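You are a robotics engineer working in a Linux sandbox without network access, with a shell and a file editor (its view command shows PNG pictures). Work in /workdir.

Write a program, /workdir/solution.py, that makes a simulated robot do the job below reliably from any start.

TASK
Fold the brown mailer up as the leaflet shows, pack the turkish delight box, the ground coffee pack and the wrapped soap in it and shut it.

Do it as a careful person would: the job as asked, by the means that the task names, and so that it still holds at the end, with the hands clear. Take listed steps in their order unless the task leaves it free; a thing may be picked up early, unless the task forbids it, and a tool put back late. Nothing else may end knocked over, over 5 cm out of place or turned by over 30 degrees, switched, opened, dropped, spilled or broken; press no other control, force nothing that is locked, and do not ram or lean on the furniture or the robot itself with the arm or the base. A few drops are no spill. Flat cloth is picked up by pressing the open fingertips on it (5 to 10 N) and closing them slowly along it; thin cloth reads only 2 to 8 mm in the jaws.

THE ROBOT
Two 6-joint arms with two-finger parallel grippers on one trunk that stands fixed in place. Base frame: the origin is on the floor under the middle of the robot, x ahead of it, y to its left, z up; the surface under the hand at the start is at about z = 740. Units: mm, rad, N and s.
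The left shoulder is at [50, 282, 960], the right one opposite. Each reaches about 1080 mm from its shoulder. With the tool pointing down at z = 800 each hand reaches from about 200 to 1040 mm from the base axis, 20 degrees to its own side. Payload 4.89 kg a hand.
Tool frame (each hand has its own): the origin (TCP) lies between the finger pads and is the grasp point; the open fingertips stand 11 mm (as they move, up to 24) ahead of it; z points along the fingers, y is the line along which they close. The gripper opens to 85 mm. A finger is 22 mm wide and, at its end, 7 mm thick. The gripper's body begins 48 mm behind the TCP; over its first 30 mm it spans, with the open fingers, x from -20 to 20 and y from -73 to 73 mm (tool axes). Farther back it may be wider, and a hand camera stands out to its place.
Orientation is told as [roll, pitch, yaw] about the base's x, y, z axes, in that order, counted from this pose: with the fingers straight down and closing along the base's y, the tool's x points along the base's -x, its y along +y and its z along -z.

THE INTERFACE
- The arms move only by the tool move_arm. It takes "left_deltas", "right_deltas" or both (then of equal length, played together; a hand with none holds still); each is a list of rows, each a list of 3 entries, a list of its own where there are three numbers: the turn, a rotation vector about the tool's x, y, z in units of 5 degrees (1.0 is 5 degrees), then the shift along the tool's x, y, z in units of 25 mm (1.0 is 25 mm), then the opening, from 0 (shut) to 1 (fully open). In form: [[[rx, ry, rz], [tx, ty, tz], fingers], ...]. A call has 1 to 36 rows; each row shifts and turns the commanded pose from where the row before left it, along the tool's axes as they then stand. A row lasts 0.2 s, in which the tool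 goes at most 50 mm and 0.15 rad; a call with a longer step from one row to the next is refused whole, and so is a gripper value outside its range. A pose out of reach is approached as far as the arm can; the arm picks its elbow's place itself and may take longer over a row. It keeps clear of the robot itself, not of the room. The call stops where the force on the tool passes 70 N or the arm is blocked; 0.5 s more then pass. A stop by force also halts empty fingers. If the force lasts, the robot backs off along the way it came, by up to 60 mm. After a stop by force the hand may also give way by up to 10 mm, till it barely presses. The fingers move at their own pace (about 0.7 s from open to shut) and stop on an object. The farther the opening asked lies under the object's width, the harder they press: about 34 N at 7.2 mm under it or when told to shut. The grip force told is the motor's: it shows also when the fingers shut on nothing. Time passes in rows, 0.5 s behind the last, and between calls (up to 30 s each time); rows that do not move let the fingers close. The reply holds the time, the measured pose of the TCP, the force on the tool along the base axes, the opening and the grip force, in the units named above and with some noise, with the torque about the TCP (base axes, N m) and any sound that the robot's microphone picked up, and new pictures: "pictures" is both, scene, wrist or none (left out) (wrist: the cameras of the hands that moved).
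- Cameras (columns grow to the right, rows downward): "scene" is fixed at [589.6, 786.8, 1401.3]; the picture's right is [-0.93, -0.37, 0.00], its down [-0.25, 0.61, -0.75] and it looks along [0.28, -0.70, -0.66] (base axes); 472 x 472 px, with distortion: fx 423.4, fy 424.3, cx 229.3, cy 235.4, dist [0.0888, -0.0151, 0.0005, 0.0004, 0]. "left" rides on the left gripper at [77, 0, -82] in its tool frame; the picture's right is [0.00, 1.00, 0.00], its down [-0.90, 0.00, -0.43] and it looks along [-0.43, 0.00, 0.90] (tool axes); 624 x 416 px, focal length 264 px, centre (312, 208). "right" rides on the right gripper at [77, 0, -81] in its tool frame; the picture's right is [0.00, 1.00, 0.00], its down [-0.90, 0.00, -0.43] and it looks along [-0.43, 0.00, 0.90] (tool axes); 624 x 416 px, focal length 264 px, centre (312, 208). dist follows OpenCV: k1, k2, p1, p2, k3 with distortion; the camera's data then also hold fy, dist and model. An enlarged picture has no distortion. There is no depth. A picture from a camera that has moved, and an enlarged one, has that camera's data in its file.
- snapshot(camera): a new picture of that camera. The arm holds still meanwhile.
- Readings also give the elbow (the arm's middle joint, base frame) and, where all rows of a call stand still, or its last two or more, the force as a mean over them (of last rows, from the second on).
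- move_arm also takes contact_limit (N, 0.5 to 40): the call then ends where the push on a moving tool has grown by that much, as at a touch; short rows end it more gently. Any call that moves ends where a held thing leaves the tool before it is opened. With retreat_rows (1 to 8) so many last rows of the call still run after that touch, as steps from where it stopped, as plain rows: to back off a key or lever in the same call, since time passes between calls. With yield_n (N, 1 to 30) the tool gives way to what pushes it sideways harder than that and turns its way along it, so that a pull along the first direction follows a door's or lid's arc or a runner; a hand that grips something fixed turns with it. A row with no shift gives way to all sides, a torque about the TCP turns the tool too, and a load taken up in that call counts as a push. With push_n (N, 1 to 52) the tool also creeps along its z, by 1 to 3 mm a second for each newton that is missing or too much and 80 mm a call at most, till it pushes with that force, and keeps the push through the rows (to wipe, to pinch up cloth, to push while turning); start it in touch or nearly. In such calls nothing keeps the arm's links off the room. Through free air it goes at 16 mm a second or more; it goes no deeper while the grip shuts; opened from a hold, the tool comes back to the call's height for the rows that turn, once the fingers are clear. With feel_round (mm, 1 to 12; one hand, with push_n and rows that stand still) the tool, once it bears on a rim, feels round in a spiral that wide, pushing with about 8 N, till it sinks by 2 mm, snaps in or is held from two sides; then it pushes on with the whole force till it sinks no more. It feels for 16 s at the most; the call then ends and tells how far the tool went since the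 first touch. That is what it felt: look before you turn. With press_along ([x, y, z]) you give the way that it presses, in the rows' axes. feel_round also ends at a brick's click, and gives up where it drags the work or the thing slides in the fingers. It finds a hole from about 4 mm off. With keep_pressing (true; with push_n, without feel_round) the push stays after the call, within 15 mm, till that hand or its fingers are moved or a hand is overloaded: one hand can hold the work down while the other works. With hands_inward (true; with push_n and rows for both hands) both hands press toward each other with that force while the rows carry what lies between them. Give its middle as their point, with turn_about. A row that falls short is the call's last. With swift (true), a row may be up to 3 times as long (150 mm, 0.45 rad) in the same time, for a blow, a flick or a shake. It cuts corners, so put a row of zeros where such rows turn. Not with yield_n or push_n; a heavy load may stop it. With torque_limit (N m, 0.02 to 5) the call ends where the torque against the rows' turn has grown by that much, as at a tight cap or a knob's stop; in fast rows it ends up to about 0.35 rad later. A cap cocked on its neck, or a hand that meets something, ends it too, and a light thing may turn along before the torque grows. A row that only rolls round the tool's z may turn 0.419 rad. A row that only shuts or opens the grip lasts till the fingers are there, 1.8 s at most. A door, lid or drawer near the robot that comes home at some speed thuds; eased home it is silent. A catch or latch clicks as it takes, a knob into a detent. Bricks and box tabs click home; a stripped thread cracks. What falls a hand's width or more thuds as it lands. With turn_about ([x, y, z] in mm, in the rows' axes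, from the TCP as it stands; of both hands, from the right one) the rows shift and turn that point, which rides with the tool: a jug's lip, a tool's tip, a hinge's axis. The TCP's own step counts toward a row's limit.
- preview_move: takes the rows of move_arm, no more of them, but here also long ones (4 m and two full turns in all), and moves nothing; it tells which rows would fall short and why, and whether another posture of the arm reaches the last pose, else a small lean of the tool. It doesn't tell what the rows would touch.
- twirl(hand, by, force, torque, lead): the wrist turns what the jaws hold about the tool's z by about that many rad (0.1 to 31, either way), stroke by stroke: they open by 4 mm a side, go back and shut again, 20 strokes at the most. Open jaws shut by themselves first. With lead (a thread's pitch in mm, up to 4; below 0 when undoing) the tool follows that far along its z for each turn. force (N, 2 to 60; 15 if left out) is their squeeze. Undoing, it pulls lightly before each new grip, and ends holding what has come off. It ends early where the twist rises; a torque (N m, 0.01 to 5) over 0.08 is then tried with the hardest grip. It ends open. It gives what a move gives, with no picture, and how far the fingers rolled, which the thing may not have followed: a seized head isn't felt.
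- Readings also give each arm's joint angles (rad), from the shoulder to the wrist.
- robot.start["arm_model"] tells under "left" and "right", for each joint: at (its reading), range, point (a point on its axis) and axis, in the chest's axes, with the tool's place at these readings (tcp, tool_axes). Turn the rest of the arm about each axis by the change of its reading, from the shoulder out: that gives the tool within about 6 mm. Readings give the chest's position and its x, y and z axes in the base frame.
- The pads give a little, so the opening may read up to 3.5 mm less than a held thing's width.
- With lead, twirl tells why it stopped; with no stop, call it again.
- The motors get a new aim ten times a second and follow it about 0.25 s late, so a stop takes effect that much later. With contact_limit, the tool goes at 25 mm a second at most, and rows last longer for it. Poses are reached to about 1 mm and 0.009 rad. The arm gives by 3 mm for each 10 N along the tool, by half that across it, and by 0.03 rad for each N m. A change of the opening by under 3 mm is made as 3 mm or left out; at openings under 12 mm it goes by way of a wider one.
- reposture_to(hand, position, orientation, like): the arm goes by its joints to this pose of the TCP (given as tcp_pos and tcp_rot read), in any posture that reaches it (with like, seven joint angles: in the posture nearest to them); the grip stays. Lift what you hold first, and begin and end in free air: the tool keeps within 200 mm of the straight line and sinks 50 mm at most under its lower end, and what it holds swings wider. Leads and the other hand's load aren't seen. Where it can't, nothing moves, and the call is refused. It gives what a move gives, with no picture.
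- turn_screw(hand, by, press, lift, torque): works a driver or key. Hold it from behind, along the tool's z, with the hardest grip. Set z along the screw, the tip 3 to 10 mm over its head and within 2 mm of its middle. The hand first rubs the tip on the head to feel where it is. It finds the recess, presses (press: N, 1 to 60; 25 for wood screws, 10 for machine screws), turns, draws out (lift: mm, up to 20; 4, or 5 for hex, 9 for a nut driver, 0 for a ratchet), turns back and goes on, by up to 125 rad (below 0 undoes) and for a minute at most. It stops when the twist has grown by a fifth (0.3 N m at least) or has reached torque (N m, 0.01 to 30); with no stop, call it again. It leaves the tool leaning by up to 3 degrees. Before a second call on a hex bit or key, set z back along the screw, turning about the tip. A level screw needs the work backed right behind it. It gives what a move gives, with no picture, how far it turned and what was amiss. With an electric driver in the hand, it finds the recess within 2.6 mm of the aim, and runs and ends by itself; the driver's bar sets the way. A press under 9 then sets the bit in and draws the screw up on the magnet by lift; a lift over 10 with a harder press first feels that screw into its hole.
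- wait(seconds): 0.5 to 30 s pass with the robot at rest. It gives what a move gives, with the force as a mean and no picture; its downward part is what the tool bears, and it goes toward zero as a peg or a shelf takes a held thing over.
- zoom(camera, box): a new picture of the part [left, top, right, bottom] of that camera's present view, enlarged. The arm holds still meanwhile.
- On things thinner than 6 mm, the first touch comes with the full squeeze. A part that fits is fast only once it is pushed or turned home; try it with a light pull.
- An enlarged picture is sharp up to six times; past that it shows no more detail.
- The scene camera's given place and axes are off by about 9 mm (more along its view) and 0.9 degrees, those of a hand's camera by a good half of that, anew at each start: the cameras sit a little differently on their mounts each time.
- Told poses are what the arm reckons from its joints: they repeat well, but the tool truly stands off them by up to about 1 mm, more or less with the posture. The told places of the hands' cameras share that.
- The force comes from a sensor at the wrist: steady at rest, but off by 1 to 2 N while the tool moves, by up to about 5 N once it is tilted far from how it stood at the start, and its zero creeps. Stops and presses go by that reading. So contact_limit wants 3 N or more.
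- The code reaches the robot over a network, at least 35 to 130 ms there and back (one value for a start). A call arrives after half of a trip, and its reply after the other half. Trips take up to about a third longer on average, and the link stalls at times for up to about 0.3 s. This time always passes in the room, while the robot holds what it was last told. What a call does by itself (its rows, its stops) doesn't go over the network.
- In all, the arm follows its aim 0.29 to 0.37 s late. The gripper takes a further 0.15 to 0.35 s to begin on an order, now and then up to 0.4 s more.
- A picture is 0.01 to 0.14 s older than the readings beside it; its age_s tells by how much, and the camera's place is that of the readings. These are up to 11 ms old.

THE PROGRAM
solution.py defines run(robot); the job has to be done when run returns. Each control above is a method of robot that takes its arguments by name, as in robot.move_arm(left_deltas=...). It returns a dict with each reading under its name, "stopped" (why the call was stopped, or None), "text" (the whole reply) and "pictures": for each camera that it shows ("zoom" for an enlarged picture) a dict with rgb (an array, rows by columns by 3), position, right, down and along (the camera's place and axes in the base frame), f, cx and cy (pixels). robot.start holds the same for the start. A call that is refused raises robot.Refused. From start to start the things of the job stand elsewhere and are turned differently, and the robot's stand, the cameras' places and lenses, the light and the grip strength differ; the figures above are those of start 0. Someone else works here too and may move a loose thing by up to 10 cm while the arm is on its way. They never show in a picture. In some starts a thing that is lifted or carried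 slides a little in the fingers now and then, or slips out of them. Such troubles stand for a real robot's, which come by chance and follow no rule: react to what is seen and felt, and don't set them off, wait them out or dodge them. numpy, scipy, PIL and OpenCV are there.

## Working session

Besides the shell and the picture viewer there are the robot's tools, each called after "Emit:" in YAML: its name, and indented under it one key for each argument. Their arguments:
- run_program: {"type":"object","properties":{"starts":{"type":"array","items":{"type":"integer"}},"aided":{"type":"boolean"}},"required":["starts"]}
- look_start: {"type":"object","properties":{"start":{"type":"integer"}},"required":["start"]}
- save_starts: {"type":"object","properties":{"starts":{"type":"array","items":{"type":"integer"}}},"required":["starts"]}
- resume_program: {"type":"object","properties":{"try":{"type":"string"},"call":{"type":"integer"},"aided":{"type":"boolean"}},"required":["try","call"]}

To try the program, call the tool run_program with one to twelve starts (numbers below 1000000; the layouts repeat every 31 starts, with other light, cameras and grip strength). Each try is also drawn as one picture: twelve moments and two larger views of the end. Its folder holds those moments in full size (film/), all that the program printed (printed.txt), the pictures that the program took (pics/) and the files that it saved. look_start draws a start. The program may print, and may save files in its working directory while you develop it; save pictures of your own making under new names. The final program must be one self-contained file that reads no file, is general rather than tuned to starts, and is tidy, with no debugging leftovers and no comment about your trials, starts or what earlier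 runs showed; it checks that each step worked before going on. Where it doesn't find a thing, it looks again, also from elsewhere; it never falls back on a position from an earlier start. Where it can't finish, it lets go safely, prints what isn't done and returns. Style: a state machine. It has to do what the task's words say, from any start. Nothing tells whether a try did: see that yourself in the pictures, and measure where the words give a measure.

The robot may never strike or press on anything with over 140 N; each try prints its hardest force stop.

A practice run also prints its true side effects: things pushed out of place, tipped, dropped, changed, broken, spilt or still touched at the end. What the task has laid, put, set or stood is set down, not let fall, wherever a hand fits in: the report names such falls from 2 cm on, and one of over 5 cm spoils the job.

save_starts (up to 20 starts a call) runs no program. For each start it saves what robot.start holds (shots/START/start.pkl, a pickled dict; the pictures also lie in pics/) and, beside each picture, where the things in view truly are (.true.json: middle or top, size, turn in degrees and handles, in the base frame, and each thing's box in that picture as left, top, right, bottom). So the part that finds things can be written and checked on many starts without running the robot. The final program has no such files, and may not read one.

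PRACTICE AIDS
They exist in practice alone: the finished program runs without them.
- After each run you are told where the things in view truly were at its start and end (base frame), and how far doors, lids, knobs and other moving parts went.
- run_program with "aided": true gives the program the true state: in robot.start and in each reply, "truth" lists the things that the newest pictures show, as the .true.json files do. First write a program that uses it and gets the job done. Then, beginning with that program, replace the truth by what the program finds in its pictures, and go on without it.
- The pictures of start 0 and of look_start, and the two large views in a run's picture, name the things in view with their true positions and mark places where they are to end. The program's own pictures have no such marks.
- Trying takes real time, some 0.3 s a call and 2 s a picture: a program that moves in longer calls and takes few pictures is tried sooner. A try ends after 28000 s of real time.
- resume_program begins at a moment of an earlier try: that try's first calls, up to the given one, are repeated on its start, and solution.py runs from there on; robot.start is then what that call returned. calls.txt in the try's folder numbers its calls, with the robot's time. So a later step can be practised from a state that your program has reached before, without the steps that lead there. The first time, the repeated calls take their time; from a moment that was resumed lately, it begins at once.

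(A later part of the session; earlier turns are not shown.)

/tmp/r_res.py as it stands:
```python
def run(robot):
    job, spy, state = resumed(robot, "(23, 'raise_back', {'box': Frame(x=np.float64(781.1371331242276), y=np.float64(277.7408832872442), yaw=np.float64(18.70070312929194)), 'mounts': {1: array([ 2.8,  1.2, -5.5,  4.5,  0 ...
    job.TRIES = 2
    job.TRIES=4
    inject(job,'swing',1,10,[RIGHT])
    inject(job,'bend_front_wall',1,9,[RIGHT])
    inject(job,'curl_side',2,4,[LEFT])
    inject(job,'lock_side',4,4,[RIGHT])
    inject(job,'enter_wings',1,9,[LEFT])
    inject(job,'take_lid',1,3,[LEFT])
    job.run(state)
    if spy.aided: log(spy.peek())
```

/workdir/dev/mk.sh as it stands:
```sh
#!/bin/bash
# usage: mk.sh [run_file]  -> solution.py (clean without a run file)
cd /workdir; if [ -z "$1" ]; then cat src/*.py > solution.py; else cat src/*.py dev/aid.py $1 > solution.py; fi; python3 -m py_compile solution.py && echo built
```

```bash
cd /workdir && cat src/d_job* | head -420
```

```text
# ---------------------------------------------------------------- the moves, in the mailer's frame

FRONT, BACK = -1, 1
EAR = {FRONT: "front ear", BACK: "back ear"}
LID_HINGE = vec(61.5, 0, 64.5)
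FLAT_GRIP = Way(vec(-95, -15, 1.5), ry(-90) @ tool(90, 0, -35), 0)
FLAT_READY = FLAT_GRIP.shifted(10, -60, 110).opened(40)
CURL = ((26, 26, 50, 0, 7), (40, 40, 48, 0, 7), (60, 60, 45, 0, 7), (78, 80, 42, 0, 7),
        (90, 105, 40, 20, 7), (90, 130, 36, 50, 7), (90, 155, 32, 64, 4), (90, 172, 30, 62, 0))
Berth = namedtuple("Berth", "x y roll pitch")
BERTHS = {DELIGHT: Berth(4, 50, 15, 0), COFFEE: Berth(28, -30, -8, -3), SOAP: Berth(-21, -29, -5, 7)}


def parked(side):
    return Way(vec(-50, 200 * side, 175), tool(0, -10, 25 * side), 85)


def lookout(side):
    return Way(vec(-38, 70 * side, 225), tool(0, -10, 12 * side), 85)


def wall_grip(side):
    return Way(vec(-61.5, 42 * side, 27), tool(-90 * side, 0, 28 * side), 0)


def wing_grip(side, wing, lid):
    grip = Way(LID_HINGE + vec(0, 122 * side, 70), tool(-90 * side, 0, 30 * side), 0)
    return grip.turned(rz(wing * side), LID_HINGE + vec(0, 87.3 * side, 0)).turned(ry(-lid), LID_HINGE)


def wall_push(end, angle, radius, y, axes):
    """The fingertips on the outer face of the front or the back wall."""
    along, normal = vec(end * cos(angle), 0, sin(angle)), vec(end * sin(angle), 0, -cos(angle))
    return touching(vec(end * 61.5, y, 1.5) + radius * along + 1.5 * normal, normal, axes)


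def inner_face(side, outer, inner):
    """The point that is pushed on the inner wall, by the directions of the outer and the inner wall."""
    top = min(outer + 90, inner)
    y, z = (vec(98.2, 1.5) + 63.2 * vec(cos(outer), sin(outer)) + 6.6 * vec(cos(top), sin(top))
            + 46 * vec(cos(inner), sin(inner)) + 1.5 * vec(sin(inner), -cos(inner)))
    return vec(0, y * side, z)


def curl(side, outer, inner, lean, width, pad):
    """The inner finger on the inner wall, with so much of the finger between its pad and the wall."""
    axes = tool(0, -15, lean * side)
    return Way(inner_face(side, outer, inner) + side * axes[:, 1] * (width / 2 + pad), axes, width)


def straddle(lid, tuck, on_lid, on_tuck, wider=0):
    """One fingertip on the lid and one on the tuck flap, so far from the crease between them."""
    back = LID_HINGE + ry(-lid) @ vec(1.5, -5, 118.9 - on_lid)
    front = LID_HINGE + ry(-lid) @ (vec(0, -5, 118.9) + ry(-tuck) @ vec(1.5, 0, on_tuck))
    turn = ry(np.degrees(np.arctan2(front[2] - back[2], back[0] - front[0])))
    return Way((back + front) / 2 + turn @ vec(wider / 2, 9, 5), turn @ tool(90, 0, -32), np.linalg.norm(back - front) + wider)


class Moves:
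    """What the hands do to the mailer, which stands in the frame `box`."""

    def __init__(self, robot):
        self.arms = Arms(robot)
        self.box = None

    def go(self, paths, **options):
        return self.arms.go(self.box, paths, **options)

    def settle(self, paths):
        self.arms.settle(self.box, paths)

    def here(self, side):
        return self.arms.where(side, self.box)

    def park(self, *sides):
        paths = {side: [parked(side)] for side in sides if np.linalg.norm(self.here(side).tip - parked(side).tip) > 12}
        if paths:
            self.settle(paths)

    def pinch(self, side, name, way, opening):
        """Takes a panel between the pads, and the mailer lines up with them."""
        ready = way.opened(opening)
        self.settle({side: [ready.backed(65), ready.backed(45)]})
        if self.go({side: [ready]}, step=5, contact_limit=12):
            raise Trouble(f"the fingers met something on their way to the {name}")
        self.go({side: [way.opened(8, 4), way.opened(0), way.opened(0, 2)]})
        self.arms.take(side, name, 1.2, 5)

    def let_go(self, side):
        if self.arms.held.pop(side, None):
            way = self.here(side).opened(36, 2)
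            self.go({side: [way, way.opened(36).backed(60), way.shifted(0, 110 * side, 110)]})
        self.park(side)

    def drag(self, goal):
        """Slides the blank with two fingertips, which slip: it lags a little, and turns only as it travels."""
        down = Way(vec(15, 0, -2), tool(0, -10), 85)
        travel = self.box.distance(goal)
        turn = np.clip(goal.yaw - self.box.yaw, -0.14 * travel, 0.14 * travel)
        shift = self.box.local(goal.point(*FLAT_GRIP.tip)) - FLAT_GRIP.turned(rz(turn), down.tip).tip
        end = down.turned(rz(2.4 * turn), down.tip).shifted(*(shift * (1.17 + 5 / np.linalg.norm(shift))))
        self.go({LEFT: [down.shifted(0, 0, 35), down.shifted(0, 0, 10), down._replace(rows=2)]})
        self.go({LEFT: [end._replace(rows=int(np.linalg.norm(shift) / 9) + 2), end.shifted(0, 0, 12), end.shifted(0, 0, 22), end.shifted(0, 0, 60)]})
        self.box = self.box.child(*shift[:2], turn)

    def slide(self, side, goal):
        """Brings the held mailer to another place."""
        if not self.box.near(goal, 6, 1.5):
            grip, self.box = self.here(side), goal
            self.go({side: [grip]}, step=12)

    def bend_back_wall(self):
        """Lifts the base by the front wall while the left hand pins the back wall down."""
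        def swing(angles):
            self.go({RIGHT: [grip.turned(ry(angle), vec(61.5, 0, 1.5)) for angle in angles]})
        grip = self.here(RIGHT)
        pin = touching(vec(108, 55, 3), vec(0, 0, 1), tool(-90, 18, 10))
        self.go({LEFT: [pin.shifted(0, 0, 80), pin.shifted(0, 0, 8), pin.shifted(0, 0, -3.5)._replace(rows=3)]})
        swing([*range(7, 85, 7), *range(77, 34, -7)])
        self.go({LEFT: [pin.shifted(0, 0, 25), pin.shifted(0, 170, 60)]})
        swing(range(28, -1, -7))

    def flatten(self, side, end, y, axes):
        """Presses a wall over as far as it goes, so that it springs back to upright."""
        low = wall_push(end, 160, 54, y, axes)
        for height in (11, 7, 3):
            low = low._replace(tip=vec(*low.tip[:2], height))
            self.go({side: [low._replace(rows=4), low._replace(rows=10)]})
            if self.box.local(self.arms.measured(side).tip)[2] < 22:
                break
        self.go({side: [wall_push(end, 140, 56, y, axes)._replace(rows=3)]})

    def push_back_wall(self):
        def arc(angle, radius=120, y=118):
            axes = tool(0, ramp(angle, (30, 90), (-15, 8)), ramp(y, (10, 118), (8, ramp(angle, (90, 135), (60, 30)))))
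            return wall_push(BACK, angle, radius, y, axes)
        inward = [arc(135, 120, 60), arc(138, 105, 10), arc(140, 56, 10)]
        self.go({LEFT: [Way(vec(30, 215, 140), arc(17).axes, 0), arc(17).shifted(-30, 50, 50), arc(17).shifted(-10, 45, 0), arc(17)]})
        self.go({LEFT: [arc(angle) for angle in range(27, 136, 9)] + inward})
        self.flatten(LEFT, BACK, 10, inward[-1].axes)
        self.go({LEFT: inward[1::-1] + [arc(angle) for angle in range(135, 89, -15)] + [arc(90).shifted(0, 90, 0)]})

    def hold_side_down(self):
        way = touching(vec(8, 196, 4), vec(0, 0, 1), tool(-90, 0, 20))._replace(width=70)
        self.go({LEFT: [way.shifted(0, 0, 70), way.shifted(0, 0, 12), way._replace(rows=2)]})
        self.arms.press(LEFT, 32)

    def bend_front_wall(self):
        grip = self.here(RIGHT)
        swing = [grip.turned(ry(angle), vec(-61.5, 0, 1.5)) for angle in [*range(8, 105, 8), *range(96, 55, -8)]]
        self.go({RIGHT: swing})
        del self.arms.held[RIGHT]
        self.go({RIGHT: [swing[-1].opened(30, 2), swing[-1].opened(30).backed(55)]})

    def push_front_wall(self):
        def arc(angle):
            return wall_push(FRONT, angle, ramp(angle, (90, 140), (48, 56)), -25, tool(90, ramp(angle, (60, 140), (-60, -16)), -22))
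        self.go({RIGHT: [arc(25).backed(30), arc(35)] + [arc(angle) for angle in range(50, 141, 10)]})
        self.flatten(RIGHT, FRONT, -25, arc(140).axes)
        self.go({RIGHT: [arc(angle) for angle in range(125, 79, -15)] + [arc(80).shifted(-10, 0, 60)]})

    def push_ear(self, side, end):
        def arc(angle):
            along, normal = vec(-end * sin(angle), side * cos(angle), 0), vec(end * cos(angle), side * sin(angle), 0)
            if end == BACK:
                height, axes = 20, tool(0, ramp(angle, (20, 70), (0, -14)), 53 * side)
            else:
                height, axes = 28, tool(0, ramp(angle, (90, 160), (-15, -4)), side * ramp(angle, (90, 160), (25, 10)))
            way = touching(vec(end * 61.5, 95 * side, 0) + 41 * along + 1.5 * normal, normal, axes)
            return way._replace(tip=vec(*way.tip[:2], height))
        start = arc(0).shifted(58 * end, -6 * side, 0)
        self.go({side: [start.backed(85), start]})
        self.go({side: [arc(angle) for angle in range(0, 166, 15)] + [arc(165)._replace(rows=2)]})
        self.go({side: [arc(150).backed(5), arc(140).backed(40), arc(135).backed(150)]})

    def right_back_wall(self, side):
        """Pushes the back wall upright by the lid's wing, or its ear would stand too high for the side to roll over it."""
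        def arc(angle):
            return wall_push(BACK, angle, 120, 118 * side, tool(0, -4, 52 * side))
        self.go({side: [Way(vec(30, 215 * side, 150), arc(68).axes, 0), arc(68).shifted(0, 70 * side, 10), arc(68),
                        arc(95)._replace(rows=6), arc(95)._replace(rows=2), arc(90), arc(88).shifted(0, 90 * side, 0)]})

    def curl_side(self, side):
        """The other hand tips the mailer so that a finger gets under the side, lifts it and curls it over the ears."""
        grip = self.here(-side)
        tilted = [grip.turned(rx(angle * side), vec(0, -99 * side, 0)) for angle in (7, 14)]
        under = Way(vec(0, 205 * side, 36), tool(0, -15, 50 * side), 0)
        self.go({-side: tilted, side: [under.shifted(0, 60 * side, 60), under.shifted(0, 45 * side, 4)]})
        self.go({side: [under]})
        self.go({-side: [tilted[0], grip], side: [curl(side, *CURL[0])]})
        if self.arms.force(-side)[2] > 13:
            raise Trouble("the front wall has slid in the fingers")
        self.go({side: [curl(side, *stage) for stage in CURL[1:]]}, step=20)

    def catch_side(self, side):
        """Takes a curled side that has sprung open between the fingers again."""
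        outside = Way(vec(0, 150 * side, 65), tool(0, -15, 55 * side), 85)
        self.go({side: [outside.backed(70).shifted(0, 0, 30), outside.backed(40), outside]})
        self.go({side: [outside.shifted(0, -73 * side, 0), curl(side, *CURL[-1])]}, step=10)

    def lock_side(self, side):
        """Squeezes the inner wall to the outer one. The inner finger rises, so that the tabs ride over the floor."""
        def clamp(inner):
            lean = ramp(inner, (195, 243, 270), (30, -6, 2))
            axes, point = tool(0, -15, lean * side), inner_face(side, 90, inner)
            point[2] = max(point[2], ramp(inner, (243, 270), (24, 26)))
            width = (100 - abs(point[1])) / cos(lean)
            return Way(point + side * axes[:, 1] * width / 2, axes, width, 2)
        for angles in ((185, 200, 215, 225, 235, 243), (250, 257), (263, 270)):
            self.go({side: [clamp(inner) for inner in angles]})

    def seat_side(self, side):
        """While the fingers hold the two walls together, the palm presses on their top till the tabs are in their slots."""
        over = Way(vec(38, 95 * side, 29), tool(0, -45), 15)
        for _ in range(3):
            self.go({side: [over]}, step=10)
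            self.go({side: [over.opened(0, 1), over.opened(0, 3)]})
            thickness = self.arms.width(side)
            if 6 < thickness < 14:
                self.go({side: [over.opened(8, 2), over.opened(8).shifted(0, 0, -29)]}, step=2, contact_limit=39)
            if thickness < 6 or "click" in self.arms.heard:
                break
        free = self.here(side).shifted(0, 0, 5).opened(30)
        self.go({side: [free._replace(rows=3), free.backed(40), free.backed(60).shifted(0, 0, 50), free.shifted(-60, 90 * side, 110)]})
        if not 6 < thickness < 14:
            raise Trouble(f"the {HAND[side]} inner wall does not lie against the outer one")

    def push_tuck(self):
        def arc(angle):
            turn = ry(3 - angle)
            point = LID_HINGE + ry(3) @ vec(0, -68, 118.9) + turn @ vec(1.5, 0, 44)
            return touching(point, turn @ vec(1, 0, 0), tool(0, ramp(angle, (0, 120), (8, -12)), 20))
        start = arc(0).shifted(25, 0, 0)
        self.go({LEFT: [Way(vec(0, 150, 280), start.axes, 0), start.shifted(0, 0, 55), start]})
        self.go({LEFT: [arc(angle) for angle in range(0, 121, 12)], RIGHT: [wing_grip(RIGHT, 8, -3)]})
        self.go({LEFT: [arc(angle) for angle in range(105, 59, -15)] + [arc(60).shifted(-10, 0, 35), arc(60).shifted(-10, 190, 35)]})

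    def enter_wings(self, wings):
        """Both hands turn the wings in, from these angles, and tip the lid till the wings are between the side walls."""
        self.go({side: [wing_grip(side, angle, -3) for angle in np.linspace(wings[side], 96, 13)] for side in HAND})
        self.go({side: [wing_grip(side, 96, angle) for angle in range(0, 46, 5)] for side in HAND})

    def leave_wing(self, side):
        last = wing_grip(side, 88, 45)
        del self.arms.held[side]
        self.go({side: [last, last.opened(24, 2), last.opened(24).backed(42), Way(vec(-80, 190 * side, 170), tool(0, -30, 15 * side), 24)]})

    def take_lid(self, lid, tuck):
        """The right hand straddles the lid and the tuck flap, so that the lid cannot spring back and draw the wings out."""
        first = straddle(lid, tuck, 22, 37, 20)
        self.settle({RIGHT: [first.shifted(-10, -130, 45), first.shifted(0, 0, 35), first.shifted(0, 0, 14)]})
        self.go({RIGHT: [first, straddle(min(lid + 1, 54), tuck + 4, 22, 37)]}, step=10)

    def press_lid(self, tucked):
        """With the left hand behind the box, the right bends the tuck flap in and brings the lid down."""
        def push(lid, slope, width):
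            back = LID_HINGE + ry(-lid) @ vec(1.5, -5, 71)
            return Way(back + ry(slope) @ vec(-width / 2, 9, 5), ry(slope) @ tool(90, 0, -32), width)
        stop = Way(vec(72.5, 15, 36), tool(0, 28, 20), 85)
        self.go({LEFT: [Way(vec(50, 200, 90), stop.axes, 85), stop.shifted(14, 150, 10), stop.shifted(12, 0, 3), stop]})
        paths = ([straddle(47, 75, 24, 37), straddle(54, 80, 32, 36)],
                 [straddle(54, 95, 42, 34), straddle(54, 105, 46, 33), straddle(54, 118, 48, 32)],
                 [straddle(62, 117, 48, 32), straddle(70, 108, 48, 32)],
                 [push(70, -12, 62), push(71, -5, 75), push(74, 2, 75), push(93, 2, 75)])
        if tucked:
            self.settle({RIGHT: [push(55, 2, 75)]})
            paths = [paths[-1][-1:]]
        for path in paths:
            if self.go({RIGHT: path}, step=5, contact_limit=18):
                break
        end = self.here(RIGHT)
        self.go({RIGHT: [end.shifted(-5, 0, 50), end.shifted(0, -150, 120)],
                 LEFT: [stop.shifted(12, 0, 5), stop.shifted(14, 150, 10), Way(vec(50, 200, 90), stop.axes, 85)]})
```

```bash
cd /workdir && cat src/a_geom.py src/b_arms.py
```

```text
import re
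from collections import namedtuple
from enum import Enum

import cv2
import numpy as np
from scipy import ndimage
from scipy.optimize import minimize
from scipy.spatial.transform import Rotation

TABLE = 740.0
LEFT, RIGHT = 1, -1
HAND = {LEFT: "left", RIGHT: "right"}
DOWN = np.diag([-1.0, 1.0, -1.0])


# ---------------------------------------------------------------- geometry

def vec(*values):
    return np.array(values, float)


def sin(degrees):
    return np.sin(np.radians(degrees))


def cos(degrees):
    return np.cos(np.radians(degrees))


def about(axis, degrees):
    return cv2.Rodrigues(np.radians(degrees) * vec(*axis))[0]


def rx(degrees):
    return about((1, 0, 0), degrees)


def ry(degrees):
    return about((0, 1, 0), degrees)


def rz(degrees):
    return about((0, 0, 1), degrees)


def tool(yaw=0, back=0, left=0):
    """Tool axes: fingers down, turned by yaw, leaned to the back (+x), then to the left (+y)."""
    return rx(-left) @ ry(back) @ rz(yaw) @ DOWN


def ramp(value, knots, levels):
    return float(np.interp(value, knots, levels))


def tip_ahead(width):
    """How far the fingertips stand ahead of the TCP at this opening."""
    return np.sqrt(57.5 ** 2 - (37 - (85 - width) / 2) ** 2) - 33


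class Way(namedtuple("Way", "tip axes width rows", defaults=(None, None, None))):
    """A waypoint: the middle between the fingertips, the tool's axes and the opening."""

    def shifted(self, *offset):
        return self._replace(tip=self.tip + vec(*offset), rows=None)

    def backed(self, distance):
        return self.shifted(*(-distance * self.axes[:, 2]))

    def opened(self, width, rows=None):
        return self._replace(width=width, rows=rows)

    def turned(self, turn, pivot):
        return Way(pivot + turn @ (self.tip - pivot), turn @ self.axes, self.width)


def touching(point, normal, axes, width=0):
    """The waypoint at which the shut fingertips just touch a face at this point."""
    corner = vec(11, 7 + width / 2, 0) * np.clip(-axes.T @ normal / 0.15, -1, 1)
    return Way(point - axes @ corner, axes, width)


class Frame(namedtuple("Frame", "x y yaw")):
    """A frame on the table. The mailer's has x towards the lid and y along the front wall."""

    @property
    def origin(self):
        return vec(self.x, self.y, TABLE)

    def point(self, *local):
        return self.origin + rz(self.yaw) @ vec(*local)

    def points(self, local):
        return self.origin + local @ rz(self.yaw).T

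    def local(self, point):
        return (point - self.origin) @ rz(self.yaw)

    def child(self, x, y, yaw=0):
        return Frame(*self.point(x, y, 0)[:2], self.yaw + yaw)

    def distance(self, other):
        return np.linalg.norm(self.origin - other.origin)

    def near(self, other, distance, turn):
        return self.distance(other) < distance and abs(self.yaw - other.yaw) < turn

    def way(self, way):
        return way._replace(tip=self.point(*way.tip), axes=rz(self.yaw) @ way.axes)

    def local_way(self, way):
        return Way(self.local(way.tip), rz(-self.yaw) @ way.axes, way.width)


ROOM = Frame(0.0, 0.0, 0.0)


class Trouble(Exception):
    """A step did not work."""


# ---------------------------------------------------------------- arms

Hold = namedtuple("Hold", "name least")


class Arms:
    """Moves the fingertips of both hands along waypoints."""

    def __init__(self, robot):
        self.robot = robot
        self.reply = robot.start
        self.aim = {}
        for side in HAND:
            self.aim[side] = self.measured(side, 0 if self.grip(side) > 5 else min(85, self.width(side)))
        self.held = {}
        self.heard = ""

    def reading(self, side, name):
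        return self.reply[f"{HAND[side]}_{name}"]

    def width(self, side):
        return self.reading(side, "grip_width")

    def grip(self, side):
        return self.reading(side, "finger_force")

    def force(self, side):
        return vec(*self.reading(side, "wrist_force"))

    def measured(self, side, width=None):
        width = self.aim[side].width if width is None else width
        axes = Rotation.from_euler("xyz", self.reading(side, "tcp_rot")).as_matrix() @ DOWN
        return Way(vec(*self.reading(side, "tcp_pos")) + axes[:, 2] * tip_ahead(width), axes, width)

    def where(self, side, frame=ROOM):
        return frame.local_way(self.aim[side])

    @staticmethod
    def spread(start, ways, step):
        """One waypoint for each row of a move."""
        rows = []
        for way in ways:
            turn = Rotation.from_matrix(start.axes.T @ way.axes).as_rotvec()
            shift = way.tip - start.tip
            count = way.rows or int(np.ceil(max(1, np.linalg.norm(shift) / step - 0.01, np.linalg.norm(turn) / 0.14,
                                                abs(way.width - start.width) / 30)))
            for share in np.arange(1, count + 1) / count:
                rows.append(Way(start.tip + share * shift, start.axes @ Rotation.from_rotvec(share * turn).as_matrix(),
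                                start.width + share * (way.width - start.width)))
            start = way
        return rows

    @staticmethod
    def deltas(start, rows):
        out = []
        for row in rows:
            turn = Rotation.from_matrix(start.axes.T @ row.axes).as_rotvec()
            shift = row.tip - row.axes[:, 2] * tip_ahead(row.width) - start.tip + start.axes[:, 2] * tip_ahead(start.width)
            out.append([(np.degrees(turn) / 5).tolist(), (start.axes.T @ shift / 25).tolist(), float(np.clip(row.width / 85, 0, 1))])
            start = row
        return out

    def go(self, frame, paths, step=44, **options):
        """Runs the paths {side: waypoints} together. Tells whether a touch ended them."""
        rows = {side: self.spread(self.aim[side], [frame.way(way) for way in ways], step) for side, ways in paths.items()}
        count = max(map(len, rows.values()))
        rows = {side: path + path[-1:] * (count - len(path)) for side, path in rows.items()}
        done = 0
        while done < count:
            chunk = {side: path[done:done + 36] for side, path in rows.items()}
            deltas = {f"{HAND[side]}_deltas": self.deltas(self.aim[side], path) for side, path in chunk.items()}
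            self.reply = self.robot.move_arm(**deltas, **options)
            self.heard += self.reply["text"]
            self.aim.update({side: path[-1] for side, path in chunk.items()})
            why, short = self.reply["stopped"], "out of reach" in self.reply["text"]
            found = re.search(r"stopped in row (\d+)", why or "")
            row = int(found.group(1)) if found else 36
            if why or short:
                for side in HAND if why else chunk:
                    self.aim[side] = self.measured(side, chunk[side][:row][-1].width if side in chunk else None)
            self.check_holds()
            done += row
            if why and "held thing left" in why:
                if done >= count:
                    self.go(ROOM, {side: [ROOM.local_way(path[-1])] for side, path in rows.items()})
            elif why and "contact_limit" in options:
                return True
            elif why or short:
                raise Trouble(why or "a pose is out of reach")
        return False

    def settle(self, frame, paths):
        """A move that ends in free air, where the reckoned pose is pulled towards the measured one."""
        self.go(frame, {side: ways + ways[-1:] for side, ways in paths.items()})
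        for side in paths:
            self.aim[side] = self.spread(self.measured(side), [self.aim[side]._replace(rows=3)], 1)[0]

    def take(self, side, name, least, most):
        """Notes that a hand holds a thing, if the jaws stand at its width."""
        if not (least <= self.width(side) <= most and self.grip(side) > 3):
            raise Trouble(f"the {HAND[side]} hand missed the {name}")
        self.held[side] = Hold(name, least)

    def holds(self, side, name):
        return side in self.held and self.held[side].name == name

    def check_holds(self):
        for side, hold in list(self.held.items()):
            if self.width(side) < hold.least or self.grip(side) < 3:
                del self.held[side]
                raise Trouble(f"the {hold.name} slipped out of the {HAND[side]} hand")

    def press(self, side, force):
        """Presses straight down with the fingertips and keeps pressing, with no sideways strain."""
        options = dict(push_n=force, keep_pressing=True, press_along=(self.aim[side].axes.T @ vec(0, 0, -1)).tolist())
        self.go(ROOM, {side: [self.where(side)._replace(rows=6)]}, **options)
        strain = self.force(side) * vec(1, 1, 0)
        if np.linalg.norm(strain) > 0.15 * force:
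            eased = self.where(side).shifted(*(0.3 * strain))
            self.go(ROOM, {side: [eased._replace(rows=2), eased._replace(rows=2)]}, **options)
        if self.force(side)[2] < 0.6 * force:
            raise Trouble("the fingertips do not bear on the card")

    def unpress(self, side, height=35):
        lifted = self.where(side).shifted(0, 0, height)
        self.go(ROOM, {side: [lifted._replace(rows=3), lifted]})
        self.aim[side] = self.measured(side)
```

```bash
cd /workdir && cat src/c1_model.py src/c2_view.py src/c3_find.py
```

```text
# ---------------------------------------------------------------- the mailer's shape

Panel = namedtuple("Panel", "parent hinge axis outline")


def oblong(x0, x1, y0, y1):
    return [(x0, y0), (x1, y0), (x1, y1), (x0, y1)]


def mailer_panels():
    """The panels as they lie in the flat blank. Each folds up about the hinge to its parent."""
    tuck = [(243.5, 84), (288, 80), (297, 76), (300, 68)]
    ear = [(3, 0), (3, 56), (42, 56), (55, 36), (61, 0)]
    wing = [(126, 87.3), (128, 103), (135, 114), (150, 127), (176, 143), (216, 143), (238, 87.3)]
    panels = {
        "base": Panel(None, (0, 0), (0, 1, 0), oblong(-61.5, 61.5, -98.2, 98.2)),
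        "front": Panel("base", (-61.5, 0), (0, 1, 0), oblong(-124.3, -61.5, -95, 95)),
        "back": Panel("base", (61.5, 0), (0, -1, 0), oblong(61.5, 124.6, -95, 95)),
        "lid": Panel("back", (124.6, 0), (0, -1, 0), oblong(124.6, 243.5, -87.3, 87.3)),
        "tuck": Panel("lid", (243.5, 0), (0, -1, 0), tuck + [(x, -y) for x, y in tuck[::-1]]),
    }
    for side in HAND:
        for name, parent, hinge, outline in (
                ("front ear", "front", 95, [(-61.5 - height, 95 + depth) for height, depth in ear]),
                ("back ear", "back", 95, [(61.5 + height, 95 + depth) for height, depth in ear]),
                ("outer", "base", 98.2, oblong(-63.5, 63.5, 98.2, 161.4)),
                ("top", ("outer", side), 161.4, oblong(-59.5, 59.5, 161.4, 168)),
                ("inner", ("top", side), 168, [(-59.5, 168), (59.5, 168), (57, 228.5), (-57, 228.5)]),
                ("wing", "lid", 87.3, wing)):
            panels[name, side] = Panel(parent, (0, hinge * side), (side, 0, 0), [(x, y * side) for x, y in outline])
    return panels


PANELS = mailer_panels()


def along_outline(outline, spacing):
    """Points round a polygon at z = 0, and its direction at each."""
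    corners = np.c_[np.array(outline, float), np.zeros(len(outline))]
    points, directions = [], []
    for start, end in zip(corners, np.roll(corners, -1, 0)):
        length = np.linalg.norm(end - start)
        count = int(round(length / spacing))
        points += [start + (end - start) * (step + 0.5) / count for step in range(count)]
        directions += [(end - start) / length] * count
    return np.array(points), np.array(directions)


RIMS = {name: along_outline(panel.outline, 5) for name, panel in PANELS.items()}


def placed_panels(folds):
    """The turn and the shift of each panel in the mailer's frame, at these angles of the creases."""
    placed = {None: (np.eye(3), vec(0, 0, 1.5))}
    for name, panel in PANELS.items():
        turn, shift = placed[panel.parent]
        fold, hinge = about(panel.axis, folds.get(name, 0)), vec(*panel.hinge, 0)
        placed[name] = (turn @ fold, shift + turn @ (hinge - fold @ hinge))
    del placed[None]
    return placed


def hidden(points, eye, placed):
    """Which of the points lie behind a panel, seen from the eye."""
    covered = np.zeros(len(points), bool)
    for name, (turn, shift) in placed.items():
        far, near = (points - shift) @ turn, (eye - shift) @ turn
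        behind = np.flatnonzero(far[:, 2] * np.sign(near[2]) < -2)
        crossing = near[:2] + (far[behind, :2] - near[:2]) * near[2] / (near[2] - far[behind, 2:])
        corners = np.array(PANELS[name].outline, float)
        sides = np.roll(corners, -1, 0) - corners
        leftward = sides[:, 0] * (crossing[:, 1:] - corners[:, 1]) - sides[:, 1] * (crossing[:, :1] - corners[:, 0])
        covered[behind[(leftward > 0).all(1) | (leftward < 0).all(1)]] = True
    return covered


def mailer_edges(folds, eye):
    """Points on the edges and creases that can be seen from the eye, and their directions."""
    placed = placed_panels(folds)
    points, directions = [], []
    for name, (turn, shift) in placed.items():
        rim = RIMS[name][0] @ turn.T + shift
        facing = (eye - rim) @ turn[:, 2] / np.linalg.norm(eye - rim, axis=1)
        points.append(rim + 1.5 * facing[:, None] * turn[:, 2])
        directions.append(RIMS[name][1] @ turn.T)
    points, directions = np.vstack(points), np.vstack(directions)
    seen = ~hidden(points, eye, placed)
    return points[seen], directions[seen]


def between(name, least, most):
    """The ways in which a crease may stand."""
    return [{name: angle} for angle in range(least, most + 1, 2)]


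def side_shapes(side):
    """The ways in which a side may stand: straight, curled but sprung open, or locked."""
    shapes = [(outer, 0, 0) for outer in range(0, 50, 4)] + [(outer, *curl) for outer in range(32, 91, 4) for curl in ((40, 60), (50, 85))]
    return [{(name, side): angle for name, angle in zip(("outer", "top", "inner"), shape)} for shape in shapes + [(90, 90, 90)]]


def lid_shapes():
    """The ways in which a lid that has been brought forward may stand: ajar with the tuck flap out, or down with it in."""
    shapes = [(lid, tuck) for lid in range(16, 77, 4) for tuck in (50, 60, 70)] + [(lid, 89) for lid in range(78, 93, 2)]
    return [{"lid": lid, "tuck": tuck} for lid, tuck in shapes]


# ---------------------------------------------------------------- the goods

Good = namedtuple("Good", "name depth span height hue")
DELIGHT = Good("turkish delight box", 85, 52, 22, 38)
COFFEE = Good("ground coffee pack", 45, 70, 20, -27)
SOAP = Good("wrapped soap", 42, 60, 20, -124)
GOODS = (DELIGHT, COFFEE, SOAP)
CARD_COLOUR, TINT_IN_BOX = vec(0.11, -0.2), vec(0.12, -0.11)
TRAY_HALF, TRAY_FLOOR, TRAY_RIM = vec(130, 125), 4, 14
TRAY_OUTLINE = along_outline(oblong(-128.5, 128.5, -123.5, 123.5), 6)


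def easiest(frame):
    """Of the two frames that a good has, the one to which the right wrist turns with ease."""
    return frame._replace(yaw=(frame.yaw + 50) % 180 - 50)


def grips(good, frame):
    """The ways in which the jaws can span a good, each told as a good and its frame."""
    crosswise = good._replace(depth=good.span, span=good.depth), easiest(frame.child(0, 0, 90))
    return [(good, frame)] + [crosswise] * (good.depth < 75)


def finger_room(good, frame):
    """Points on the table where the fingers go down beside a good."""
    return frame.points(np.array([(x, side * (good.span / 2 + y), 0) for x in (-18, 0, 18) for y in (2, 12, 22) for side in HAND]))


def crowding(good, frame, lying):
    """The other goods that lie in the fingers' way."""
    return [other for other, place in lying.items() if other.name != good.name
            and (np.abs(place.local(finger_room(good, frame))[:, :2]) < (other.depth / 2, other.span / 2)).all(1).any()]


def at_rim(good, frame, tray):
    """Whether the tray's rim lies in the fingers' way."""
    beyond = (np.abs(tray.local(finger_room(good, frame))[:, :2]) - TRAY_HALF).max(1)
    return beyond.max() > -5 and beyond.min() < 2


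def good_edges(good, floor, eye):
    """Points on the printed border and on the outline of a good, seen from the eye, and their directions."""
    (rim, rim_directions), (border, border_directions) = (
        along_outline(oblong(inset - good.depth / 2, good.depth / 2 - inset, inset - good.span / 2, good.span / 2 - inset), spacing)
        for inset, spacing in ((0, 5), (3.3, 2.5)))
    rim[:, 2] = floor + good.height * (((eye - rim) * np.cross(rim_directions, (0, 0, 1))).sum(1) < 0)
    border[:, 2] = floor + good.height
    return np.vstack([rim, border]), np.vstack([rim_directions, border_directions])

# ---------------------------------------------------------------- pictures

class View:
    """A hand camera's picture, with a map of its edges for each of several directions."""

    DIRECTIONS = 12
    FINE, MEDIUM, COARSE = (1.3, 5), (2.2, 7), (3.5, 11)

    def __init__(self, picture, mount=np.zeros(6)):
        self.picture, self.rgb = picture, picture["rgb"]
        self.remount(mount)
        light = cv2.GaussianBlur(np.log(self.rgb.astype(np.float32) + 10), (0, 0), 1.0)
        x, y, xx, xy, yy = (cv2.Sobel(light, cv2.CV_32F, *order, scale=scale) for order, scale in (
            ((1, 0), 1 / 8), ((0, 1), 1 / 8), ((2, 0), 1 / 2), ((1, 1), 1 / 2), ((0, 2), 1 / 2)))
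        energy = []
        for angle in np.arange(self.DIRECTIONS) * 180 / self.DIRECTIONS:
            u, v = float(-sin(angle)), float(cos(angle))
            energy.append(((u * x + v * y) ** 2 + (u * u * xx + 2 * u * v * xy + v * v * yy) ** 2).mean(2))
        energy = np.array(energy)
        self.slopes = energy / (energy + 3 * np.roll(energy, self.DIRECTIONS // 2, 0) + 0.025 ** 2)
        self.maps = {}

    def remount(self, mount):
        """Corrects the told place by the camera's offset on its mount: a shift in mm and a turn in mrad."""
        told = np.array([self.picture[name] for name in ("right", "down", "along")], float)
        self.eye = vec(*self.picture["position"]) + mount[:3] @ told
        self.axes = cv2.Rodrigues(mount[3:] / 1000)[0] @ told

    def project(self, points):
        seen = (points - self.eye) @ self.axes.T
        scale = self.picture["f"] / np.maximum(seen[..., 2], 1)
        return self.picture["cx"] + scale * seen[..., 0], self.picture["cy"] + scale * seen[..., 1]

    def ground(self, column, row, height):
        """The point at this height over the table that a pixel shows."""
        ray = vec(column - self.picture["cx"], row - self.picture["cy"], self.picture["f"]) @ self.axes
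        return self.eye + ray * (TABLE + height - self.eye[2]) / min(ray[2], -1e-3)

    def sample(self, image, points):
        column, row = self.project(points)
        return ndimage.map_coordinates(image, [row, column], order=1, cval=np.nan)

    def colours(self):
        """The logarithms of red and of blue over green."""
        light = np.log(cv2.GaussianBlur(self.rgb.astype(np.float32), (0, 0), 1.5) + 3)
        return light[..., ::2] - light[..., 1:2]

    def evidence(self, points, directions, blur=FINE):
        """How well the picture shows an edge of that direction at each point; about 0 where there is none."""
        if blur not in self.maps:
            maps = [cv2.GaussianBlur(slope, (0, 0), blur[0]) - cv2.GaussianBlur(slope, (0, 0), blur[1]) for slope in self.slopes]
            self.maps[blur] = np.array(maps + maps[:1])
        column, row = self.project(points)
        next_column, next_row = self.project(points + directions)
        angle = np.arctan2(next_row - row, next_column - column) % np.pi * self.DIRECTIONS / np.pi
        return ndimage.map_coordinates(self.maps[blur], [angle, row, column], order=int(points.ndim == 2))

# ---------------------------------------------------------------- finding things

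Sighting = namedtuple("Sighting", "frame folds score")


def climb(score, start, scale):
    """The values near the start at which the score is highest."""
    start, scale = vec(*start), vec(*scale)
    options = dict(xtol=0.03, ftol=1e-4)
    return start + scale * minimize(lambda step: -score(start + scale * step), np.zeros(len(start)), method="Powell", options=options).x


def shown(view, edges, frame, blur=View.FINE):
    points, directions = edges
    return view.evidence(frame.points(points), directions @ rz(frame.yaw).T, blur)


def best_frame(view, edges_from, guess, reach, turn, step):
    """Searches round the guess for the frame in which the edges fit the picture best, and tells how well."""
    edges = edges_from(guess.local(view.eye))
    points, directions = (part[::len(part) // 300 + 1] for part in edges)
    shifts = np.arange(-(reach // step), reach // step + 1) * step
    yaw_step = np.degrees(step / np.percentile(np.linalg.norm(points[:, :2], axis=1), 75))
    yaws = guess.yaw + np.arange(-(turn // yaw_step), turn // yaw_step + 1) * yaw_step
    origins = guess.origin + np.array([[(x, y, 0) for y in shifts] for x in shifts])
    scores = np.array([view.evidence(origins[:, :, None] + points @ rz(yaw).T, directions @ rz(yaw).T, View.COARSE).sum(2) for yaw in yaws])
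    peaks = np.argwhere(scores == ndimage.maximum_filter(scores, 3))
    found = []
    for yaw, x, y in sorted(peaks, key=lambda peak: -scores[tuple(peak)])[:5]:
        frame = Frame(*origins[x, y, :2], yaws[yaw])
        edges = edges_from(frame.local(view.eye))
        for blur in (View.MEDIUM, View.FINE):
            frame = Frame(*climb(lambda values: shown(view, edges, Frame(*values), blur).sum(), frame, (1, 1, yaw_step / step)))
        found.append((shown(view, edges, frame).mean(), frame))
    return max(found)


def find_mailer(view, guess, folds, doubts, reach, turn):
    """The mailer's frame and the angles of its creases. Each doubt lists the ways in which some of them may stand."""
    def fit(frame, angles, blur):
        return shown(view, mailer_edges({**folds, **angles}, frame.local(view.eye)), frame, blur)
    frame = best_frame(view, lambda eye: mailer_edges(folds, eye), guess, reach, turn, 6)[1]
    angles = {}
    for options in doubts:
        angles.update(max(options, key=lambda option: fit(frame, {**angles, **option}, View.MEDIUM).sum()))
    values = climb(lambda trial: fit(Frame(*trial[:3]), dict(zip(angles, trial[3:])), View.FINE).sum(),
                   (*frame, *angles.values()), (1, 1, 0.4, *np.ones(len(angles))))
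    frame, angles = Frame(*values[:3]), dict(zip(angles, values[3:]))
    return Sighting(frame, {**folds, **angles}, fit(frame, angles, View.FINE).mean())


def calibrate(views, settled, frame):
    """Finds how a camera sits on its mount from its views of the flat blank, helped by views of a known camera."""
    edges = {view: mailer_edges({}, frame.local(view.eye)) for view in views + settled}
    spread = vec(5, 5, 5, 8, 8, 8)

    def score(values, blur):
        for view in views:
            view.remount(values[3:])
        return sum(shown(view, edges[view], Frame(*values[:3]), blur).sum() for view in edges) - np.sum((values[3:] / spread) ** 2) / 4
    values = vec(*frame, *np.zeros(6))
    for blur in (View.COARSE, View.MEDIUM, View.FINE):
        values = climb(lambda trial: score(trial, blur), values, (1, 1, 0.3, 1, 1, 1, 3, 3, 3))
    score(values, View.FINE)
    frame = Frame(*values[:3])
    return values[3:], frame, min(shown(view, edges[view], frame).mean() for view in edges)


def white_balance(view, blank):
    """The colour that a white thing has in this camera, told from the colour of the blank's base."""
    spots = blank.points(np.array([(x, y, 3) for x in range(-45, 46, 10) for y in range(-80, 81, 10)]))
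    return vec(*(np.nanmedian(view.sample(colour, spots)) for colour in np.moveaxis(view.colours(), 2, 0))) - CARD_COLOUR


def find_table(views, white, blank):
    """A frame on the table's front edge, where the grey floor gives way to wood."""
    along = np.array([(0, y, 0) for y in np.arange(-450, 451, 6.0) + blank.y])
    woods = [(view, np.clip((view.colours() - white) @ (5, -5), -0.5, 0.5)) for view in views]

    def contrast(values, gap):
        line = Frame(values[0], 0, values[1])
        return sum(np.nansum(view.sample(wood, line.points(along + vec(gap, 0, 0))) - view.sample(wood, line.points(along - vec(gap, 0, 0))))
                   for view, wood in woods)
    lines = ((x, yaw) for x in np.arange(blank.x - 330, blank.x, 5) for yaw in np.arange(-9, 10, 1.5))
    line = max(lines, key=lambda values: contrast(values, 7) + contrast(values, 20))
    for gap in (4, 1.5):
        line = climb(lambda values: contrast(values, gap), line, (1, 0.2))
    return Frame(line[0], 0, line[1]) if contrast(line, 7) > 50 else None


def find_good(view, white, good, floor_at):
    """How well the good shows, and its frame, whose y lies along its span: a patch of its colour with the edges of its shape."""
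    colour = (view.colours() - white) @ (1, 1j) / np.exp(1j * np.radians(good.hue))
    like = ((np.abs(np.angle(colour, deg=True)) < 20) & (np.abs(colour) > 0.12)).astype(np.float32)
    count, _, stats, middles = cv2.connectedComponentsWithStats((cv2.blur(like, (7, 7)) > 0.5).astype(np.uint8))
    face = np.array([(x * good.depth, y * good.span, good.height) for x in np.linspace(-0.4, 0.4, 7) for y in np.linspace(-0.4, 0.4, 7)])
    around = along_outline(oblong(-good.depth / 2 - 16, good.depth / 2 + 16, -good.span / 2 - 16, good.span / 2 + 16), 5)[0] + vec(0, 0, 10)
    found = []
    for patch in range(1, count):
        middle = view.ground(*middles[patch], good.height)
        floor = floor_at(middle)
        area = stats[patch, cv2.CC_STAT_AREA] * (np.linalg.norm(middle - view.eye) / view.picture["f"]) ** 2
        if floor is not None and 0.2 < area / (good.depth * good.span) < 4:
            score, frame = best_frame(view, lambda eye: good_edges(good, floor, eye), Frame(*middle[:2], 20), 18, 90, 3)
            filled, spilt = (np.nan_to_num(view.sample(like, frame.points(spots + vec(0, 0, floor)))).mean() for spots in (face, around))
            found.append((score * (filled - spilt), frame))
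    return max(found, default=(0, None))


def find_tray(view, white, guess):
    """The tray's frame: a rim with wood outside it and none inside."""
    points, directions = TRAY_OUTLINE[0] + vec(0, 0, TRAY_RIM), TRAY_OUTLINE[1]
    score, frame = best_frame(view, lambda eye: (points, directions), guess, 150, 90, 8)
    wood = np.clip((view.colours() - white) @ (1, -1), -0.1, 0.5)
    inside, outside = (view.sample(wood, frame.points(points * scale)) for scale in (0.88, 1.12))
    return frame if score * np.mean(outside - inside > 0.05) > 0.06 else None
```

```bash
cd /workdir && cat dev/aid.py dev/r_all.py dev/res.sh; ls; ls runs 2>/dev/null | tail -20
```

```text
# ================================================================ DEVELOPMENT AID
import sys, pickle, time, traceback
np.set_printoptions(precision=1, suppress=True, linewidth=200)
_log = open('log.txt', 'w')
def log(*a): print(*a, file=_log, flush=True)
SHORT = lambda k: {'lid': 'LID'}.get(k, ''.join(w[0] for w in k.split()).upper())
TNAME = {'front': 'front wall', 'back': 'back wall', 'lid': 'lid', 'tuck': 'tuck flap', **{(a, s): f'{HAND[s]} {b}' for s in HAND for a, b in
         {'front ear': 'front ear', 'back ear': 'back ear', 'outer': 'outer wall', 'top': 'wall top', 'inner': 'inner wall', 'wing': 'lid wing'}.items()}}
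class Spy:
    """wraps the robot: counts calls, keeps the truth"""
    def __init__(s, r, base=0):
        s.r = r; s.start = r.start; s.Refused = r.Refused; s.n = base; s.truth = {}; s.fresh = {}; s.note(r.start); s.aided = 'truth' in r.start; s.t = 0
    def note(s, rep):
        s.t = rep.get('t', 0)
        if rep.get('truth'):
            s.fresh = {t['name'].replace('brown mailer ', ''): t for t in rep['truth']}; s.truth.update(s.fresh)
    def __getattr__(s, k):
        def f(**kw):
            rep = getattr(s.r, k)(**kw); s.n += 1; s.note(rep)
            odd = [l for l in rep['text'].split('\n') if l and not l.startswith(('t:', 'left_', 'right_', 'chest', 'truth')) and 'joints allow' not in l]
            if odd and (k not in ('snapshot', 'zoom') or 'heard' in rep['text']): log('      TEXT', ' | '.join(odd)[:330])
            return rep
        return f
    def frame(s):
        T = s.truth; t = T['brown mailer']; th = t['yaw'] + 90; F = s.fresh
        if 'left outer wall' in F and 'right outer wall' in F:
            d = vec(*T['left outer wall']['pivot']) - vec(*T['right outer wall']['pivot']); th = np.degrees(np.arctan2(-d[0], d[1]))
        return Frame(t['centre'][0], t['centre'][1], (th + 90) % 180 - 90)
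    def good(s, g):
        t = s.truth[g.name]
        return Frame(t['centre'][0], t['centre'][1], (t['yaw'] + (0 if g.name == DELIGHT.name else 90) + 70) % 180 - 70)
    def peek(s):
        s.snapshot(camera='scene'); f = s.frame()
        return f"({f.x:.0f},{f.y:.0f},{f.yaw:.1f}) t{s.truth['brown mailer']['tilt']} " + ' '.join(f"{SHORT(k)}={t['now']:.0f}" for k, t in sorted(s.fresh.items()) if abs(t.get('now', 0)) > 2.5)
def fs(f): return f"({f.x:.1f},{f.y:.1f},{f.yaw:.1f})" if f is not None else 'None'
def instrument(robot, peek=True, override=True, base=0):
    G = globals(); spy = Spy(robot, base); job = Job(spy); A = job.arms; go = A.go; data = []
    peek = peek and spy.aided; override = override and spy.aided
    def keep(**k):
        data.append(k); pickle.dump(data, open('data.pkl', 'wb'))
    def caller():
        fr = sys._getframe(2)
        while fr.f_code.co_name in ('go', 'go2', 'view', 'view2', 'settle', '<genexpr>', 'found_again'): fr = fr.f_back
        return fr.f_code.co_name
    def go2(frame, paths, *a, **k):
        try: return go(frame, paths, *a, **k)
        finally:
            box = job.box or ROOM; R = rz(-box.yaw); who = caller()
            log(f"#{spy.n} t{A.reply['t']:.0f} {who}", *[f"{HAND[h][0]}:{box.local(A.measured(h).tip)} e{R @ (A.measured(h).tip - A.aim[h].tip)} F{R @ A.force(h)} w{A.width(h)}" for h in paths])
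            if peek and who not in ('look', 'survey', 'park'):
                log('      ', spy.peek())
                if who in ('grasp', 'pick', 'lay', 'release', 'set_down', 'slide_off_rim'): log('      ', *[f"{g.name.split()[1]}{spy.frame().local(vec(*spy.truth[g.name]['centre']))} y{spy.good(g).yaw - spy.frame().yaw:.0f} t{spy.truth[g.name]['tilt']}" + ('' if g.name in spy.fresh else '?') for g in GOODS if g.name in spy.truth], 'tray', spy.truth.get('cream goods tray', {}).get('centre'))
    A.go = go2
    view = job.view
    def view2(side, *a, **k):
        v = view(side, *a, **k); v.n = spy.n; v.side = side; seen = dict(spy.fresh)
        if spy.aided: spy.snapshot(camera='scene'); spy.fresh = {**spy.fresh, **seen}
        keep(kind='view', n=v.n, side=side, who=caller(), mount=job.mounts[side], truth=dict(spy.truth), fresh=list(spy.fresh), frame=tuple(spy.frame()) if spy.aided else None,
             hands={h: tuple(A.measured(h)) for h in HAND}, widths={h: A.width(h) for h in HAND}, box=job.box and tuple(job.box), folds=dict(job.folds), white=job.white,
             table=job.table and tuple(job.table), tray=job.tray and tuple(job.tray), packed=len(job.packed), camera={k: x for k, x in v.picture.items() if k != 'rgb'})
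        return v
    job.view = view2
    fm, fg, cal, ft, fy = (G[k] for k in ('find_mailer', 'find_good', 'calibrate', 'find_table', 'find_tray'))
    def find_mailer(v, guess, folds, doubts, reach, turn):
        t0 = time.process_time(); s = fm(v, guess, folds, doubts, reach, turn); unsure = [k for o in doubts for k in o[0]]
        keep(kind='mailer', n=v.n, guess=tuple(guess), folds=dict(folds), doubts=doubts, reach=reach, turn=turn, got=(tuple(s.frame), s.folds, s.score))
        msg = f"  SEE #{v.n} {HAND[v.side]} {fs(s.frame)} score {s.score:.3f} {time.process_time() - t0:.1f}s"
        if not spy.aided: log(msg, *[f"{SHORT(TNAME[k])}={s.folds[k]:.0f}" for k in unsure]); return s
        f = spy.frame(); an = {k: spy.truth[TNAME[k]]['now'] for k in unsure}
        bad = not s.frame.near(f, 4 if job.table else 25, 2) or s.score <= Job.SEEN or any(abs(s.folds[k] - an[k]) > 6 for k in an)
        log(msg, 'err', vec(*s.frame) - f, *[f"{SHORT(TNAME[k])}={s.folds[k]:.0f}/{an[k]:.0f}" for k in an], 'WRONG' * bool(bad))
        if bad and override and f.near(guess, reach + 8, turn + 5): return Sighting(f, {**folds, **an}, 1)
        return s
    def find_good(v, white, good, floor_at):
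        score, fr = fg(v, white, good, floor_at); keep(kind='good', n=v.n, good=good.name, got=(score, fr and tuple(fr)))
        if not spy.aided: log(f"  GOOD #{v.n} {good.name} {fs(fr)} score {score:.3f}"); return score, fr
        f = spy.good(good); f = f._replace(yaw=f.yaw + 90 * (good not in GOODS))
        if floor_at(f.origin) is None: log(f"  GOOD #{v.n} {good.name} not here; got {fs(fr)} {score:.3f}", 'WRONG' * bool(score > Job.SEEN)); return (0, None) if override else (score, fr)
        err = None if fr is None else vec(fr.x - f.x, fr.y - f.y, (fr.yaw - f.yaw + 90) % 180 - 90)
        bad = err is None or score <= Job.SURE or np.abs(err).max() > 4
        log(f"  GOOD #{v.n} {good.name} {fs(fr)} score {score:.3f} err", err, 'WRONG' * bool(bad))
        return (1, f) if bad and override else (score, fr)
    def calibrate(*a):
        t0 = time.process_time(); out = cal(*a); log('  CAL', out[0], fs(out[1]), f'{out[2]:.3f} {time.process_time() - t0:.1f}s', 'err', vec(*out[1]) - spy.frame() if spy.aided else ''); return out
    def find_table(*a):
        out = ft(*a); log('  TABLE', fs(out)); return out
    def find_tray(*a):
        out = fy(*a); t = spy.truth.get('cream goods tray'); log('  TRAY', fs(out), t and (t['centre'], t['yaw']))
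        if override and (out is None or np.linalg.norm(out.origin[:2] - t['centre'][:2]) > 15): log('  WRONG'); return Frame(*t['centre'][:2], (t['yaw'] + 45) % 90 - 45)
        return out
    G.update(find_mailer=find_mailer, find_good=find_good, calibrate=calibrate, find_table=find_table, find_tray=find_tray)
    for st in list(State)[:-1]:
        def wrap(name, fn):
            def f():
                log(f'== {name} at call {spy.n} t{spy.t:.0f}')
                open('states.txt', 'a').write(repr((spy.n, name, {k: v for k, v in job.__dict__.items() if k not in ('robot', 'arms') and not callable(v)}, A.held)).replace('\n', '') + '\n')
                try: return fn()
                except Exception as e: log('TROUBLE', repr(e)); raise
            return f
        setattr(job, st.name.lower(), wrap(st.name.lower(), getattr(job, st.name.lower())))
    return job, spy
def resumed(robot, line, **k):
    n, name, D, held = eval(line, {**globals(), 'array': np.array, 'np': np})
    job, spy = instrument(robot, base=n, **k); job.__dict__.update(D); job.arms.held = held
    if spy.aided: log(spy.peek())
    return job, spy, State[name.upper()]
def inject(job, who, nth, rows, loose=(), shove=None):
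    """the nth move made by the function `who` ends after so many rows; the hands in `loose` lose their hold"""
    A = job.arms; move = A.robot.move_arm; left = [nth]
    def move_arm(**kw):
        fr = sys._getframe(1)
        while fr.f_code.co_name in ('go', 'go2', 'settle', 'move_arm'): fr = fr.f_back
        left[0] -= fr.f_code.co_name == who
        if left[0]: return move(**kw)
        left[0] = -1; A.reply = move(**{k: v[:rows] if k.endswith('deltas') else v for k, v in kw.items()})
        if loose: A.reply = move(**{f'{HAND[s]}_deltas': [[[0, 0, 0], [0, 0, 0], min(1, (A.width(s) + 12) / 85)]] * 3 for s in loose})
        for s in HAND: A.aim[s] = A.measured(s, 0 if A.grip(s) > 5 and A.width(s) < 6 else min(85, A.width(s)))
        for s in loose: A.held.pop(s, None)
        log('INJECTED', who, A.robot.peek() if A.robot.aided else ''); raise Trouble('injected')
    A.robot.move_arm = move_arm
def until(job, state, last):
    """runs from the state till `last` is through"""
    fn = getattr(job, last)
    def stop():
        out = fn(); return out if out.name.lower() == last else State.DONE
    setattr(job, last, stop); job.run(state)
def run(robot):
    job, spy = instrument(robot, override=False)
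    job.TRIES = 3
    job.run()
    if spy.aided: log(spy.peek())
#!/bin/bash
# usage: res.sh RUN CALL [python lines run instead of job.run(state)]
cd /workdir; python3 - "$@" <<'P'
import sys
run,call=sys.argv[1:3]; body=sys.argv[3] if len(sys.argv)>3 else 'job.run(state)'
line=[l for l in open(f'runs/{run}/states.txt') if l.startswith(f'({call},')][0].strip()
import re,pickle
exec(open('dev/v.py').read())
w=[d['white'] for d in pickle.load(open(f'runs/{run}/data.pkl','rb')) if d['kind']=='view'][-1]
line=re.sub(r"'white': array\(.*?\)",f"'white': array({w.tolist()})",line)
open('/tmp/r_res.py','w').write(f"def run(robot):\n    job, spy, state = resumed(robot, {line!r})\n    job.TRIES = 2\n"+''.join('    '+l+'\n' for l in body.split('\n'))+"    if spy.aided: log(spy.peek())\n")
P
dev/mk.sh /tmp/r_res.py
__pycache__
dev
m.png
m_left.png
m_right.png
m_scene.png
pics
runs
shots
solution.py
src
start0
025_start12
025_start16
025_start17
025_start18
025_start19
025_start21
025_start22
025_start23
026_start18
026_start19
026_start21
026_start24
026_start25
026_start26
026_start27
026_start28
026_start29
026_start30
027_start19
028_start24
```

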